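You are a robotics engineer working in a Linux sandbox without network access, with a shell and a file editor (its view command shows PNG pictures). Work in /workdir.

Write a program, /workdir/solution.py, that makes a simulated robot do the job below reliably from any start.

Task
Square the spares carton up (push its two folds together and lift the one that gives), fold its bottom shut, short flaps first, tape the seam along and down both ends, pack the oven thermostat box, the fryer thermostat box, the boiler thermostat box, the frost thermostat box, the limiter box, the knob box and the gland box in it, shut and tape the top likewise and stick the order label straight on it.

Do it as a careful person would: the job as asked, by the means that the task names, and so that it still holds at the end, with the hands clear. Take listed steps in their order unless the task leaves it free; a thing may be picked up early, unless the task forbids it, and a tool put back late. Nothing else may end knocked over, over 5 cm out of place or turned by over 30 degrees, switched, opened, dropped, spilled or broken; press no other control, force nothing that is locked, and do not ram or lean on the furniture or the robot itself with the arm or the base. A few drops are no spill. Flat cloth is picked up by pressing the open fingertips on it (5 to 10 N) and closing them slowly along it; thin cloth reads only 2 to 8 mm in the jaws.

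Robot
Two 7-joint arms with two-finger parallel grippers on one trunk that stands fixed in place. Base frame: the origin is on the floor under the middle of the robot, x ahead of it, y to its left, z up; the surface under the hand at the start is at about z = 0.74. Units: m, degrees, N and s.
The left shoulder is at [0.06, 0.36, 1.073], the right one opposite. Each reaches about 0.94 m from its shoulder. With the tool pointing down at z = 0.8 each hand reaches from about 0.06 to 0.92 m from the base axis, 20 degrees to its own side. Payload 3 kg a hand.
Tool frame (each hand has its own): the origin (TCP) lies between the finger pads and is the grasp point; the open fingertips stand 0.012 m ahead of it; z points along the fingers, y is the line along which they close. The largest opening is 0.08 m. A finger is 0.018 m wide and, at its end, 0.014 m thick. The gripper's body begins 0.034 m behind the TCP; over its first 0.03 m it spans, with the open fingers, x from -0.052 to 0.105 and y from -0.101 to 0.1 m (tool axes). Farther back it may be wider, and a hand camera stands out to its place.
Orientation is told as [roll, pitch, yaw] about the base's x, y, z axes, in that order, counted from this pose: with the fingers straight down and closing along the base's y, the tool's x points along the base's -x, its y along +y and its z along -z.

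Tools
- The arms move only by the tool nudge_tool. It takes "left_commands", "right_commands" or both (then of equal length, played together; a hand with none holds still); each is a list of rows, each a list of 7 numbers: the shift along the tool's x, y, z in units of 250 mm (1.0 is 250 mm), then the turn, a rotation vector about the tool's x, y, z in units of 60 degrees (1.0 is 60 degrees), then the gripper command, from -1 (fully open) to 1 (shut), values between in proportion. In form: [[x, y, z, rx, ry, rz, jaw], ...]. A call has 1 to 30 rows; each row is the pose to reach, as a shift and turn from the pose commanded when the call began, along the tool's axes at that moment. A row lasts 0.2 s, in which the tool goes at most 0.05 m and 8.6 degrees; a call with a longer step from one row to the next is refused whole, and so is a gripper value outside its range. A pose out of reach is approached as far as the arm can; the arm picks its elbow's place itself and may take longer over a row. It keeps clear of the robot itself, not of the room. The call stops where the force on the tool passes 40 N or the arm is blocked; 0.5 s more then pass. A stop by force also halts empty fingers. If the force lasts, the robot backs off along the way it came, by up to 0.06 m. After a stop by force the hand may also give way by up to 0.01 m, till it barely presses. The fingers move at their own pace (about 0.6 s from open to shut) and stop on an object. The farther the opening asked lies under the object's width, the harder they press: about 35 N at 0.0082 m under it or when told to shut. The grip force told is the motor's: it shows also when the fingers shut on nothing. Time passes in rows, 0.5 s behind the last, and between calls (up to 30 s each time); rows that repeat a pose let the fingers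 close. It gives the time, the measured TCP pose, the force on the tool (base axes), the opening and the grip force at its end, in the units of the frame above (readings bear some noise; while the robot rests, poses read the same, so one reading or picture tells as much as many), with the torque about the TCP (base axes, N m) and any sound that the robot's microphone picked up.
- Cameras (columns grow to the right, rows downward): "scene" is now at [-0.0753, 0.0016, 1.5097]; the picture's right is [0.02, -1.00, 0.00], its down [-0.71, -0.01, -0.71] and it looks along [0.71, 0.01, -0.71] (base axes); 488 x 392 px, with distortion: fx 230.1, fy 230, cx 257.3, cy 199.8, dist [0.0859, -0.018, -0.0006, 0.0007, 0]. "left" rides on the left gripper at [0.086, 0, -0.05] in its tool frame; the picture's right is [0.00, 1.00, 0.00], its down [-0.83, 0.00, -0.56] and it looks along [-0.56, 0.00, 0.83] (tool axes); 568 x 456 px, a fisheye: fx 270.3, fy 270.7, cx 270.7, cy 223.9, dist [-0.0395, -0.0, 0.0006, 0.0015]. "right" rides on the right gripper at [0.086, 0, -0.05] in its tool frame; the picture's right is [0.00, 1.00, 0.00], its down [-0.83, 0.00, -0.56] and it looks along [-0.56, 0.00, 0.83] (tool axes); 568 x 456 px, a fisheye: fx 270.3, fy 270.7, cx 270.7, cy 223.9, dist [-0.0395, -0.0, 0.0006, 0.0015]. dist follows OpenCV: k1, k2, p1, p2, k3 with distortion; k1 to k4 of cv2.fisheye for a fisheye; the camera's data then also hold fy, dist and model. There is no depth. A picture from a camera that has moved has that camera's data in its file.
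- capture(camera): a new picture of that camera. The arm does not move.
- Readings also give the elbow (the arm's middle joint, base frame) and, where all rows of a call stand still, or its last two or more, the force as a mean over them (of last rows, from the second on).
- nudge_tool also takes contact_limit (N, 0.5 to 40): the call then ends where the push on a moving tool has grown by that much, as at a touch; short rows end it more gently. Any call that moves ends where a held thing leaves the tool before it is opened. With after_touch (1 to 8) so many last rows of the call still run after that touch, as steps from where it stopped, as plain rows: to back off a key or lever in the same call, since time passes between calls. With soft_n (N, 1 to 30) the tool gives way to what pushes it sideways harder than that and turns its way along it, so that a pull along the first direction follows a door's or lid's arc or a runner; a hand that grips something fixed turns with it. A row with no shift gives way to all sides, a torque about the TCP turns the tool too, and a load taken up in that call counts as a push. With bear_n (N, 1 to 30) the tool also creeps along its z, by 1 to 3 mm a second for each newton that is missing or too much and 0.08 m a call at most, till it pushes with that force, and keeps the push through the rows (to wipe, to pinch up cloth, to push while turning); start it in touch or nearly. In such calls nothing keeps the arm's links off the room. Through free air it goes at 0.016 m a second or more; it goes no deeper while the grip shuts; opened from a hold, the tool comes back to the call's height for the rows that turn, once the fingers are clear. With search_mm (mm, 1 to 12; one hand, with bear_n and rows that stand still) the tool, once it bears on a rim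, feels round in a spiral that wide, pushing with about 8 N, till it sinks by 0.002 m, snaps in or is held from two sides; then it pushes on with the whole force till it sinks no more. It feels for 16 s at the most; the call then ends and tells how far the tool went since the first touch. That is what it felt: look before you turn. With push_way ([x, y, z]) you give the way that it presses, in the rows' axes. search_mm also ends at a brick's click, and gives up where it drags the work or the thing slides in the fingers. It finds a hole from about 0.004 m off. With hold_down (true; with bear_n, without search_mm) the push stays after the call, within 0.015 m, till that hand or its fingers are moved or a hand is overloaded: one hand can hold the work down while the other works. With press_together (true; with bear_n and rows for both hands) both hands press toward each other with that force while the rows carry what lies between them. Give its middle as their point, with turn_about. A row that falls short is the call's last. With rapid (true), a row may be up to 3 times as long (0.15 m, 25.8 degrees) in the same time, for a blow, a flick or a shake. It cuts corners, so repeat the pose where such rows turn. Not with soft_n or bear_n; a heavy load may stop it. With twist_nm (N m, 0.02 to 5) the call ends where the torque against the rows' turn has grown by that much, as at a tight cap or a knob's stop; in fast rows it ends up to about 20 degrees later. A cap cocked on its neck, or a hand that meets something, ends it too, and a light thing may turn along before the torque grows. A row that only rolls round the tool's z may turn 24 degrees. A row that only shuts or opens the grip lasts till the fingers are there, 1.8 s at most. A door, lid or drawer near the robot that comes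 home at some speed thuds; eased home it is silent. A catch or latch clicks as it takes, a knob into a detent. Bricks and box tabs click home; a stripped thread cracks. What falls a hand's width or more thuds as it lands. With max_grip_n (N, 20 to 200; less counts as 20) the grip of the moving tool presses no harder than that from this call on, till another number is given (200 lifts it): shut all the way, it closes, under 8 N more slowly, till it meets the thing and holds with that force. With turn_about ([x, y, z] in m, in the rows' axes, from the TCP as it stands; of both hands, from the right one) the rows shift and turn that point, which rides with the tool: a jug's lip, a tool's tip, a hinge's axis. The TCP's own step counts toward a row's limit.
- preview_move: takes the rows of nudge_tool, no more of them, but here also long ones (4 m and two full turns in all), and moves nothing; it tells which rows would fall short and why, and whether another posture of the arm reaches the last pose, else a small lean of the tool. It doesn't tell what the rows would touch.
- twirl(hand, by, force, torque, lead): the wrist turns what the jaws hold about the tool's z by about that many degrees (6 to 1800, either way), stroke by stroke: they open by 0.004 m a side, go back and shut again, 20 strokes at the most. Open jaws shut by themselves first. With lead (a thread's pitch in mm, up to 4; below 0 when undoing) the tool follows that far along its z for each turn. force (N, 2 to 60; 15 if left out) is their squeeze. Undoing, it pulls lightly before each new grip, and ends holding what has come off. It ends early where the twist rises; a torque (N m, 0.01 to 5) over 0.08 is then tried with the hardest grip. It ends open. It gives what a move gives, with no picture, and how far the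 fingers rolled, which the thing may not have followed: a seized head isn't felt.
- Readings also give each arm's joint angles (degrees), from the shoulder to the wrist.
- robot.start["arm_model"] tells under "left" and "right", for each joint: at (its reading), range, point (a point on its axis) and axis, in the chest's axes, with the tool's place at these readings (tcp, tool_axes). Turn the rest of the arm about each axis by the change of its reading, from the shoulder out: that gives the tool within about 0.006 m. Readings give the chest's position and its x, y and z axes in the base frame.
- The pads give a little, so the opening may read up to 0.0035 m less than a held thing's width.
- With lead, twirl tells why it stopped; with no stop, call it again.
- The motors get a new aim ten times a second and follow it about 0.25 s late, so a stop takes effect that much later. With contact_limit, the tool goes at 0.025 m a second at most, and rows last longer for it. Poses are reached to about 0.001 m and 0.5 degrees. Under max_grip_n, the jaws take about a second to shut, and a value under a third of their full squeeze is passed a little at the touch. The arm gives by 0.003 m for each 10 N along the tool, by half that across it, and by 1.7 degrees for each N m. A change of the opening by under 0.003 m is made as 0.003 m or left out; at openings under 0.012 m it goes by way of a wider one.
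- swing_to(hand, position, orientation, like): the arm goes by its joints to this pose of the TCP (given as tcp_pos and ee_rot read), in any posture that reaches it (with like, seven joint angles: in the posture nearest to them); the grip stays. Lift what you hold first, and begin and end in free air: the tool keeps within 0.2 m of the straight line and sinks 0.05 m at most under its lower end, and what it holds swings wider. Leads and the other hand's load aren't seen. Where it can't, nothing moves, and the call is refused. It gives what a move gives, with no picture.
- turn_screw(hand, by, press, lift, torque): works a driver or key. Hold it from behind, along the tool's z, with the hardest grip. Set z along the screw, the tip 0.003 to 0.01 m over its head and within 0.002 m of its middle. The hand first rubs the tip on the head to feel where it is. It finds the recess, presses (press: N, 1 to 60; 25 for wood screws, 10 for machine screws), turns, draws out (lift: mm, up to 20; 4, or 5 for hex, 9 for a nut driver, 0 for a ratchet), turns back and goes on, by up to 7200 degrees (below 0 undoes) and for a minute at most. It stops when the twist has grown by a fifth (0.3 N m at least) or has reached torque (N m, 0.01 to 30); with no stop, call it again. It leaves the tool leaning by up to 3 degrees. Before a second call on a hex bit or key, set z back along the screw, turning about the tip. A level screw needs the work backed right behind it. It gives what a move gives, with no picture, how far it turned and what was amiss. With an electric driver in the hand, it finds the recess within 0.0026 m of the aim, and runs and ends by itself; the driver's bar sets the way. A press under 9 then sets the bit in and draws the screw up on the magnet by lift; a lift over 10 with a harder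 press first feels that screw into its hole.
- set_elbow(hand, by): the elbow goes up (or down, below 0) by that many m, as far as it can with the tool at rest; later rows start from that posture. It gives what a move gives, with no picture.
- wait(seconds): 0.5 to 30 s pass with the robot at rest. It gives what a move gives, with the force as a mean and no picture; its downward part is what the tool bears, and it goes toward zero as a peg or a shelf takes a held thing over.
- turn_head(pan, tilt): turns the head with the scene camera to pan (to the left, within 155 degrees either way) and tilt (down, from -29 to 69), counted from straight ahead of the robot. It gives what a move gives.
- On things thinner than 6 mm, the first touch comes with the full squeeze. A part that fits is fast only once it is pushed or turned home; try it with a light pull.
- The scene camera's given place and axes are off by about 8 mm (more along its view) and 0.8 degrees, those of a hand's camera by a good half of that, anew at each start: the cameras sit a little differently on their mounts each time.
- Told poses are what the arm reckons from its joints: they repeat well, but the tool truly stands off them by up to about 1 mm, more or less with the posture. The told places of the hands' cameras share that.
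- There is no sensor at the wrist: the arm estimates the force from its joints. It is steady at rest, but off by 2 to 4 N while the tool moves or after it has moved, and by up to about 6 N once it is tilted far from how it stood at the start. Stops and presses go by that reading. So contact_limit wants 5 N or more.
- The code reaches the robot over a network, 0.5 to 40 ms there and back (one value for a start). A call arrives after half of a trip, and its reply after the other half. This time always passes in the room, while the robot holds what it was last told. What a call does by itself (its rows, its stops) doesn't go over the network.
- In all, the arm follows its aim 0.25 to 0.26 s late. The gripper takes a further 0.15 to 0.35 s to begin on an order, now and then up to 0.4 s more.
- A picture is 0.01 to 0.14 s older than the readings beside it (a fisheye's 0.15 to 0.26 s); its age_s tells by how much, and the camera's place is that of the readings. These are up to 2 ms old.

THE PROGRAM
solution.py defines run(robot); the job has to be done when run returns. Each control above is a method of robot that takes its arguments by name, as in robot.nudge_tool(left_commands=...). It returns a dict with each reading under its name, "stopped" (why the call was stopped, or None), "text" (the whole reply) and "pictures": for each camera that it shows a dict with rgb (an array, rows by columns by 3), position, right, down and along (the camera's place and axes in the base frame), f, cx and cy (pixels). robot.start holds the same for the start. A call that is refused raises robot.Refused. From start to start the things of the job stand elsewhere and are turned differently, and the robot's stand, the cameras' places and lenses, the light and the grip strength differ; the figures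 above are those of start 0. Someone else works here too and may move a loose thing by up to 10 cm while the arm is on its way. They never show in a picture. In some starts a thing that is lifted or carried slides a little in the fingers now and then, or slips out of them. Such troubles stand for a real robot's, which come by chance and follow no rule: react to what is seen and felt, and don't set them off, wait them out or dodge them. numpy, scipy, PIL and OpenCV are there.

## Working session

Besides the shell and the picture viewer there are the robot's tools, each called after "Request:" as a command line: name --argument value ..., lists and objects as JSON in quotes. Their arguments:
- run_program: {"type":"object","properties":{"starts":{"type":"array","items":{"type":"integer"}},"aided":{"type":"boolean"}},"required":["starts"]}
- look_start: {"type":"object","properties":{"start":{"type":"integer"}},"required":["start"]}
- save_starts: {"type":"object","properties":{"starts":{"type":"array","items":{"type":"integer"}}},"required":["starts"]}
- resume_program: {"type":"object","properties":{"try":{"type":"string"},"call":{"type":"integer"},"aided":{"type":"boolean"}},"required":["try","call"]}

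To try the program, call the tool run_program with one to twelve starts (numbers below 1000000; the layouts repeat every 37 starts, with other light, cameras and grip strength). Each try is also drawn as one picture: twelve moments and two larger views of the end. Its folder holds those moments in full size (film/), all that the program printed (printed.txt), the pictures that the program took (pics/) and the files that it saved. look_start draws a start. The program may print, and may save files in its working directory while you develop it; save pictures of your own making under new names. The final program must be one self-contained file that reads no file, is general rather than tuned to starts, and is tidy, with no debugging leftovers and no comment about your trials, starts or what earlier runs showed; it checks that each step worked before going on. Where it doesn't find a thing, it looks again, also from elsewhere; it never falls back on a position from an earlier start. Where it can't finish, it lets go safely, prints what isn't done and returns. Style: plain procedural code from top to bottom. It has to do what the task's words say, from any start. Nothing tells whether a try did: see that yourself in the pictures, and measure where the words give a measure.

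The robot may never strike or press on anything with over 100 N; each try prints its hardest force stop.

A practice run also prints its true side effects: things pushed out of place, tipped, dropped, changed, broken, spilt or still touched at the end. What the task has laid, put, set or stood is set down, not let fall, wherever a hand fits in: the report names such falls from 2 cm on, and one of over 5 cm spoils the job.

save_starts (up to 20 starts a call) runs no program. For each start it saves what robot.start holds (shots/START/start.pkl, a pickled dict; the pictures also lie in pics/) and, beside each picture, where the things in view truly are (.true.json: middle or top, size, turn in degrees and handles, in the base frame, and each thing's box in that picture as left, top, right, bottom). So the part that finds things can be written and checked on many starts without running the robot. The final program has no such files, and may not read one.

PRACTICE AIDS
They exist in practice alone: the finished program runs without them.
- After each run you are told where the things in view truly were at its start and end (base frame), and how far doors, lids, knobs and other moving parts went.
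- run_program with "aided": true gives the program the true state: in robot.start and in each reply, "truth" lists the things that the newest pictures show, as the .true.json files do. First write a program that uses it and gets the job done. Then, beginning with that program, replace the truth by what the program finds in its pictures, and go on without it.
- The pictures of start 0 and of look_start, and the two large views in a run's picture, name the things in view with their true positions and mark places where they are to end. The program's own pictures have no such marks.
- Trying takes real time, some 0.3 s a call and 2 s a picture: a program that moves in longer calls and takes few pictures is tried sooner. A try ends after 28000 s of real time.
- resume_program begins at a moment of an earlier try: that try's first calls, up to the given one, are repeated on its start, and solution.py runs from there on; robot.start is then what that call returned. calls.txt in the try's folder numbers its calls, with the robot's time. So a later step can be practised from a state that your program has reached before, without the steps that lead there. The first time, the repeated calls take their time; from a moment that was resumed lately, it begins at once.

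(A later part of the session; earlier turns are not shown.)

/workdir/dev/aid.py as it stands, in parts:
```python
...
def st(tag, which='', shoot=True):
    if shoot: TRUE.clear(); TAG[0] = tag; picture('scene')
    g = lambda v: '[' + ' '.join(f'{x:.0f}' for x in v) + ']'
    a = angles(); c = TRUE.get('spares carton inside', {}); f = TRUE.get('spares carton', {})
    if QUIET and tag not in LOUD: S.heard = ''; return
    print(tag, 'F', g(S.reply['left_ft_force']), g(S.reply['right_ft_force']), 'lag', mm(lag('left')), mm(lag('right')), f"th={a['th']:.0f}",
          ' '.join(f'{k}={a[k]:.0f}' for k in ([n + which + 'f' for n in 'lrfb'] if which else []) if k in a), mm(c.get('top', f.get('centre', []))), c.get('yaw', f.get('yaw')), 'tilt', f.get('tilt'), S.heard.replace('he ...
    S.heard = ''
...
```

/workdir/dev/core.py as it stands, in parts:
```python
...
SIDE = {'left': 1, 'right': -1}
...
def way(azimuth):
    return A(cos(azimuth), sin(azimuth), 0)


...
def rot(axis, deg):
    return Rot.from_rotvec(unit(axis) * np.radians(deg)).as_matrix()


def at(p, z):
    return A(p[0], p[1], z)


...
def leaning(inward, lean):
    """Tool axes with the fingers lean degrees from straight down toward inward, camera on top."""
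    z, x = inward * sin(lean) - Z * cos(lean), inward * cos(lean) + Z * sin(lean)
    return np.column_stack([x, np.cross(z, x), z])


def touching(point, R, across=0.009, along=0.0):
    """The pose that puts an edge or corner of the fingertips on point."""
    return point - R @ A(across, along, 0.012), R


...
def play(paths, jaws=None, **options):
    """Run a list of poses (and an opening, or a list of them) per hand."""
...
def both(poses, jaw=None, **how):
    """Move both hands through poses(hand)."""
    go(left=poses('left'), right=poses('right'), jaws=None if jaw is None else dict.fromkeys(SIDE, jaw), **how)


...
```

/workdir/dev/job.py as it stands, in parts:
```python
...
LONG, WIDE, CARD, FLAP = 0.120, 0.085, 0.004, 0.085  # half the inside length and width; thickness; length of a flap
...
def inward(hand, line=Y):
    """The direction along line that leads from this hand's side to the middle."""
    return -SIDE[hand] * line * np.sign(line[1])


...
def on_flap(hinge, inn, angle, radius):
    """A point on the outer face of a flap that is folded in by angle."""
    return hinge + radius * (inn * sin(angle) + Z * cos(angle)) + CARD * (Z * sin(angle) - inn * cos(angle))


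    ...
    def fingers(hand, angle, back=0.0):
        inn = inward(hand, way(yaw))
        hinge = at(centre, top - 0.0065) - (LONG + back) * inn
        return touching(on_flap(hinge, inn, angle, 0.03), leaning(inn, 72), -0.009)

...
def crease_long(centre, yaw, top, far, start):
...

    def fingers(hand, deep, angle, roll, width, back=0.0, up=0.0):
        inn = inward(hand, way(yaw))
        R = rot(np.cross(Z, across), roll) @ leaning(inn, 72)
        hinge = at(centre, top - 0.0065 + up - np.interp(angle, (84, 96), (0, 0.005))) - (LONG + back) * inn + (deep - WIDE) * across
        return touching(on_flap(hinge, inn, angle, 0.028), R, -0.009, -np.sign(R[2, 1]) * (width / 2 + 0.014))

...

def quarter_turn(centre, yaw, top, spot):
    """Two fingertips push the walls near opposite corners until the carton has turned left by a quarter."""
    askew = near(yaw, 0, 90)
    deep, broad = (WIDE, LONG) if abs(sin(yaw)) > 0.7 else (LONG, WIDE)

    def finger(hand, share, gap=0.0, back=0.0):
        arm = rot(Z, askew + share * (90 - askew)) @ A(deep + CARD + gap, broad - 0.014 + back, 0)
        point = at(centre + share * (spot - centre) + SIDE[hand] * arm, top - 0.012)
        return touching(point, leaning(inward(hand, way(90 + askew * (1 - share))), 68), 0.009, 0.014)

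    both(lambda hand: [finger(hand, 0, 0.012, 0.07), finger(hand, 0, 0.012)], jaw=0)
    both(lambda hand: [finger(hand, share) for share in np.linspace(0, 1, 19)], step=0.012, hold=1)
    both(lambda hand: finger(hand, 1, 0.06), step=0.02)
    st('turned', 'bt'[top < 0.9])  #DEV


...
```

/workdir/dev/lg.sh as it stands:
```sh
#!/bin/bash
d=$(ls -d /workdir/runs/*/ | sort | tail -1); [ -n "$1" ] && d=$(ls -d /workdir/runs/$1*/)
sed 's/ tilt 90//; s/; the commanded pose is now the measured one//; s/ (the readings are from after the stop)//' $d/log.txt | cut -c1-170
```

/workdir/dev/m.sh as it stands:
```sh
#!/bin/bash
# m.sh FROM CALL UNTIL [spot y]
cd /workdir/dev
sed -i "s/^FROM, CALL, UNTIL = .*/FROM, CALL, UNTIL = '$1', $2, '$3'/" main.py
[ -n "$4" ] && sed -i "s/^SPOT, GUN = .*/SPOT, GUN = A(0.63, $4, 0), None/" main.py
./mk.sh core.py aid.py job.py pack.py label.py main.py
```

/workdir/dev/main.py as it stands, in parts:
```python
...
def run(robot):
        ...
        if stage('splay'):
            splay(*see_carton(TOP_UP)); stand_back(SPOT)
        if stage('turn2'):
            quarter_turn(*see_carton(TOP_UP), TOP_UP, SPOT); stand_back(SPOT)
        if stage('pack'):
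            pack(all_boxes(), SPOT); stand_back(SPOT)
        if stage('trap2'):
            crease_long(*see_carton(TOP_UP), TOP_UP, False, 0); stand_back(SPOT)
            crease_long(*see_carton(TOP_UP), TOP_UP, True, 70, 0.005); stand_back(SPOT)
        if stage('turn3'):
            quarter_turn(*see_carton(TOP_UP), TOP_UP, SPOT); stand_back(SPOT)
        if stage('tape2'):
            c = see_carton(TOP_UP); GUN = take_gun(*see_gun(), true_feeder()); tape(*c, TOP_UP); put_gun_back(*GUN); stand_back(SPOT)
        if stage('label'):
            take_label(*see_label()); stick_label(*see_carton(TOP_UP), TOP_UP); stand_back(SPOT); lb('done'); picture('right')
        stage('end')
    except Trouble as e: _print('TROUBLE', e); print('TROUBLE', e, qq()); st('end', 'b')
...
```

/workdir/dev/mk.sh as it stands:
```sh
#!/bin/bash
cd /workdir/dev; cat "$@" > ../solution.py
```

```bash
cd /workdir/dev; python - <<'E'
s=open('job.py').read()
a=s.index("    def fingers(hand, deep, angle, roll, width, back"); b=s.index("def quarter_turn(")
s=s[:a]+'''    def fingers(hand, deep, angle, roll, width, up=0.0, back=0.0):
        inn = inward(hand, way(yaw))
        R = rot(np.cross(Z, across), roll) @ leaning(inn, 72)
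        hinge = at(centre, top - 0.0065 + up) - (LONG + back) * inn + (deep - WIDE) * across
        return touching(on_flap(hinge, inn, angle, 0.028), R, -0.009, -np.sign(R[2, 1]) * (width / 2 + 0.014))

    def curl(hands, keys, counts):
        rows = np.vstack([np.linspace(a, b, count + 1)[1:] for a, b, count in zip(keys, keys[1:], counts)])
        play({hand: [fingers(hand, *row) for row in rows] for hand in hands}, dict.fromkeys(hands, rows[:, 3]))
        st('curled', 'bt'[top < 0.9])  #DEV

    before, held = (0.058, start, 17, 0.08, 0, 0.06), (0.069, 108, 17, 0.08, -0.005, 0)
    pinched, slid_out, flat = (0.069, 96, 64, 0.016, -0.005, 0), (0.122, 108, 25, 0.052, 0, 0), (0.122, 100, 2, 0.052, 0, 0)
    both(lambda hand: fingers(hand, *before), jaw=0.08)
    curl(SIDE, [before, (0.058, start, 17, 0.08, 0, 0), (0.069, 88, 17, 0.08, 0, 0), held, held], (7, 3 + (88 - start) // 10, 4, 1))
    curl(SIDE, [held, (0.069, 101, 56, 0.072, -0.005, 0), pinched], (9, 14))
    for hand in SIDE:
        curl([hand], [pinched, (0.073, 84, 60, 0.022, 0, 0), (0.093, 84, 44, 0.031, 0, 0), (0.122, 84, 25, 0.052, 0, 0), slid_out], (3, 3, 5, 3))
    curl(SIDE, [slid_out, flat, flat], (6, 1))
    curl(SIDE, [flat, (0.105, 90, 2, 0.052, 0.075, 0), (0.105, 90, 2, 0.052, 0.075, 0.07)], (7, 4))


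'''+s[b:]
open('job.py','w').write(s)
s=open('main.py').read()
s=s.replace(", 70, 0.005)",", 70)")
open('main.py','w').write(s)
E
./m.sh trap 92 flip -0.049
```

```text
(no output)
```

Request:
resume_program --try "076_start3" --call 92 --aided true

```text
start 3: the program ran to its end; ended at 300 s after 85 calls; force stops 0; side effects: sp carton back bottom is still touched; sp gun is still touched; picture: runs/079_start3/film.png
truly, at the start (base frame, m): spares carton middle [0.541, 0.021, 0.742], turned -86.0 degrees; oven thermostat box middle [0.521, 0.266, 0.76], turned -95.0 degrees; spares carton inside top [0.496, 0.018, 0.828], turned -86.0 degrees; fryer thermostat box middle [0.631, 0.237, 0.76], turned -100.0 degrees; boiler thermostat box middle [0.757, 0.014, 0.76], turned 98.0 degrees; frost thermostat box middle [0.531, 0.356, 0.76], turned -173.0 degrees; limiter box middle [0.628, 0.341, 0.758], turned 80.0 degrees; knob box middle [0.79, 0.166, 0.761], turned -110.0 degrees; gland box middle [0.755, 0.395, 0.755], turned 13.0 degrees; order label middle [0.703, -0.528, 0.815], turned -93.0 degrees; spares carton back top flap middle [0.648, -0.141, 0.752], turned to 0.0 degrees (shut 90.0, open 0.0); spares carton back wall middle [0.554, -0.148, 0.752], turned to 178.0 degrees (shut 90.0, open 0.0); spares carton front top flap middle [0.634, 0.028, 0.742], turned to 0.0 degrees (shut 90.0, open 0.0); spares carton left top flap middle [0.628, 0.063, 0.749], turned to 0.0 degrees (shut 90.0, open 0.0); spares carton back bottom flap middle [0.46, -0.155, 0.752], turned to 0.0 degrees (shut 90.0, open 0.0); spares carton left wall middle [0.538, 0.056, 0.749], turned to 2.0 degrees (shut 90.0, open 0.0)
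truly, at the end (base frame, m): oven thermostat box middle [0.521, 0.266, 0.76], turned -95.0 degrees; fryer thermostat box middle [0.631, 0.237, 0.76], turned -100.0 degrees; boiler thermostat box middle [0.6, 0.461, 0.76], turned 0.0 degrees; frost thermostat box middle [0.531, 0.356, 0.76], turned -173.0 degrees; limiter box middle [0.628, 0.341, 0.758], turned 80.0 degrees; knob box middle [0.72, 0.521, 0.761], turned 0.0 degrees; gland box middle [0.755, 0.395, 0.755], turned 13.0 degrees; spares carton back bottom flap middle [0.637, -0.005, 0.927], turned to 90.3 degrees (shut 90.0, open 0.0); red tape gun middle [0.458, -0.048, 1.018], turned -1.0 degrees; spares carton left bottom flap middle [0.559, -0.049, 0.923], turned to 90.0 degrees (shut 90.0, open 0.0); spares carton back wall middle [0.637, 0.039, 0.876], turned to 90.1 degrees (shut 90.0, open 0.0); spares carton front bottom flap middle [0.638, -0.092, 0.927], turned to 90.2 degrees (shut 90.0, open 0.0); spares carton left wall middle [0.516, -0.049, 0.876], turned to 89.9 degrees (shut 90.0, open 0.0); spares carton back top flap middle [0.637, 0.038, 0.783], turned to 0.9 degrees (shut 90.0, open 0.0); spares carton left top flap middle [0.516, -0.049, 0.787], turned to 0.0 degrees (shut 90.0, open 0.0); spares carton right top flap middle [0.759, -0.047, 0.787], turned to -0.0 degrees (shut 90.0, open 0.0)
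truly, parts that move: spares carton back top flap turns from 90 (shut) to 0 (open) degrees: 0 at the start, 0 to 0.9 on the way, 0.9 at the end; spares carton back wall turns from 90 (shut) to 0 (open) degrees: 178 at the start, 90.1 to 178 on the way, 90.1 at the end; spares carton front top flap turns from 90 (shut) to 0 (open) degrees: 0 at the start, 0 to 1 on the way, 1 at the end; spares carton left top flap turns from 90 (shut) to 0 (open) degrees: 0 at the start, 0 to 0 on the way, 0 at the end; spares carton back bottom flap turns from 90 (shut) to 0 (open) degrees: 0 at the start, 0 to 90.3 on the way, 90.3 at the end; spares carton left wall turns from 90 (shut) to 0 (open) degrees: 2 at the start, 2 to 90.1 on the way, 89.9 at the end; spares carton right wall turns from 90 (shut) to 0 (open) degrees: 90.1 at the start, 89.2 to 90.1 on the way, 89.9 at the end; spares carton left bottom flap turns from 90 (shut) to 0 (open) degrees: 48.3 at the start, 48.3 to 100 on the way, 90 at the end
TROUBLE the tape was not cut
```

```bash
cd /workdir; dev/lg.sh
```

```text
== trap call 92 t 153.5
   carton [628 -49 0] -93.0 90.1
curled F [2 6 16] [0 -2 14] lag [-1 -1 -5] [-1 1 -4] th=90 lbf=100 rbf=100 fbf=0 [551 -45 876] -93.0 
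curled F [0 7 24] [2 -2 21] lag [-0 -1 -8] [-2 1 -7] th=90 lbf=88 rbf=88 fbf=61 bbf=0 [558 -46 876] -92.0 
curled F [2 4 13] [-0 -2 20] lag [-0 -0 -4] [-2 1 -6] th=90 lbf=93 rbf=88 fbf=66 bbf=0 [644 -49 920] -92.0 
curled F [1 4 11] [-1 2 8] lag [-0 0 -4] [-1 -0 -2] th=89 lbf=94 rbf=95 fbf=67 bbf=0 [645 -49 921] -92.0 
curled F [3 1 13] [2 2 12] lag [-0 1 -4] [-1 -1 -3] th=89 lbf=90 rbf=90 fbf=90 bbf=0 [636 -48 921] -92.0 
curled F [3 3 -0] [1 2 2] lag [-0 0 0] [-0 -0 0] th=89 lbf=87 rbf=86 fbf=42 bbf=0 [554 -44 876] -93.0 
   carton [641 -50 0] -93.0 89.3
curled F [3 2 15] [0 1 13] lag [-0 -0 -6] [-1 -0 -5] th=89 lbf=99 rbf=99 bbf=0 [641 -49 921] -93.0 
curled F [4 4 24] [0 -2 19] lag [-1 -1 -8] [-1 1 -7] th=90 lbf=88 rbf=88 fbf=42 bbf=67 [639 -50 921] -93.0 
curled F [4 3 12] [0 -3 20] lag [0 0 -4] [-2 1 -7] th=90 lbf=95 rbf=89 fbf=42 bbf=72 [639 -50 921] -93.0 
curled F [4 2 11] [0 2 10] lag [-0 0 -3] [-1 -0 -2] th=90 lbf=96 rbf=96 fbf=42 bbf=72 [638 -50 921] -94.0 
curled F [3 1 12] [-0 2 11] lag [0 0 -4] [-0 -0 -3] th=90 lbf=90 rbf=90 fbf=42 bbf=90 [638 -50 921] -94.0 
curled F [2 2 1] [1 1 2] lag [0 0 0] [-1 -0 0] th=90 lbf=87 rbf=87 fbf=41 bbf=43 [632 -49 921] -93.0 
== turn1 call 126 t 202.5
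   carton [632 -49 0] -93.0 89.9
turned F [2 1 1] [1 2 0] lag [1 -0 0] [-0 0 1] th=90 lbf=87 rbf=87 fbf=41 bbf=42 [631 -49 921] 0.0 
== tape1 call 135 t 216.8
   carton [631 -49 0] 0.0 89.9
   aside [-0 0 0]
   gun gripped [-41 18 -0] 5.0 0 0.022
   force 20.6
   gun lifted [-41 18 0] 5.0 0 0.022
   gun start [-40 17 1] -11.0 89 0.022
   settle left [  4.  19.  42. 102. -14.  65.  50.] [ 41.  15.   0. 102.   0.  63.  41.]
tent F [-0 -0 13] [0 1 -3] lag [-1 1 -6] [-0 -1 1] th=90 lbf=90 fbf=90 bbf=90 [631 -136 876] 0.0 
far F [-1 -1 12] [5 2 -3] lag [-1 1 -6] [-2 1 0] th=90  [631 -136 876] 0.0 
0.0229
begun F [-0 -2 12] [2 2 8] lag [-1 1 -6] [-1 0 -5] th=90 lbf=90 fbf=90 bbf=90 [631 -136 876] 0.0  rip, rip rip, rip
0.022
top F [1 2 12] [3 1 11] lag [-0 0 -7] [-2 0 -5] th=90  [631 -135 876] 0.0  rip, rip, rip
near F [2 2 12] [-2 2 -2] lag [-1 0 -7] [-0 0 0] th=90  [636 -48 921] 0.0  rip rip
0.0229 0.6666666666666627
TROUBLE the tape was not cut qL[ 26 22 -3 117 84 53 50] qR[111 -61 -74 147 113  0 -32]
end F [1 2 14] [1 2 -4] lag [-1 0 -7] [-1 -0 2] th=90 fbf=90 bbf=90 [638 -135 876] 1.0 
```

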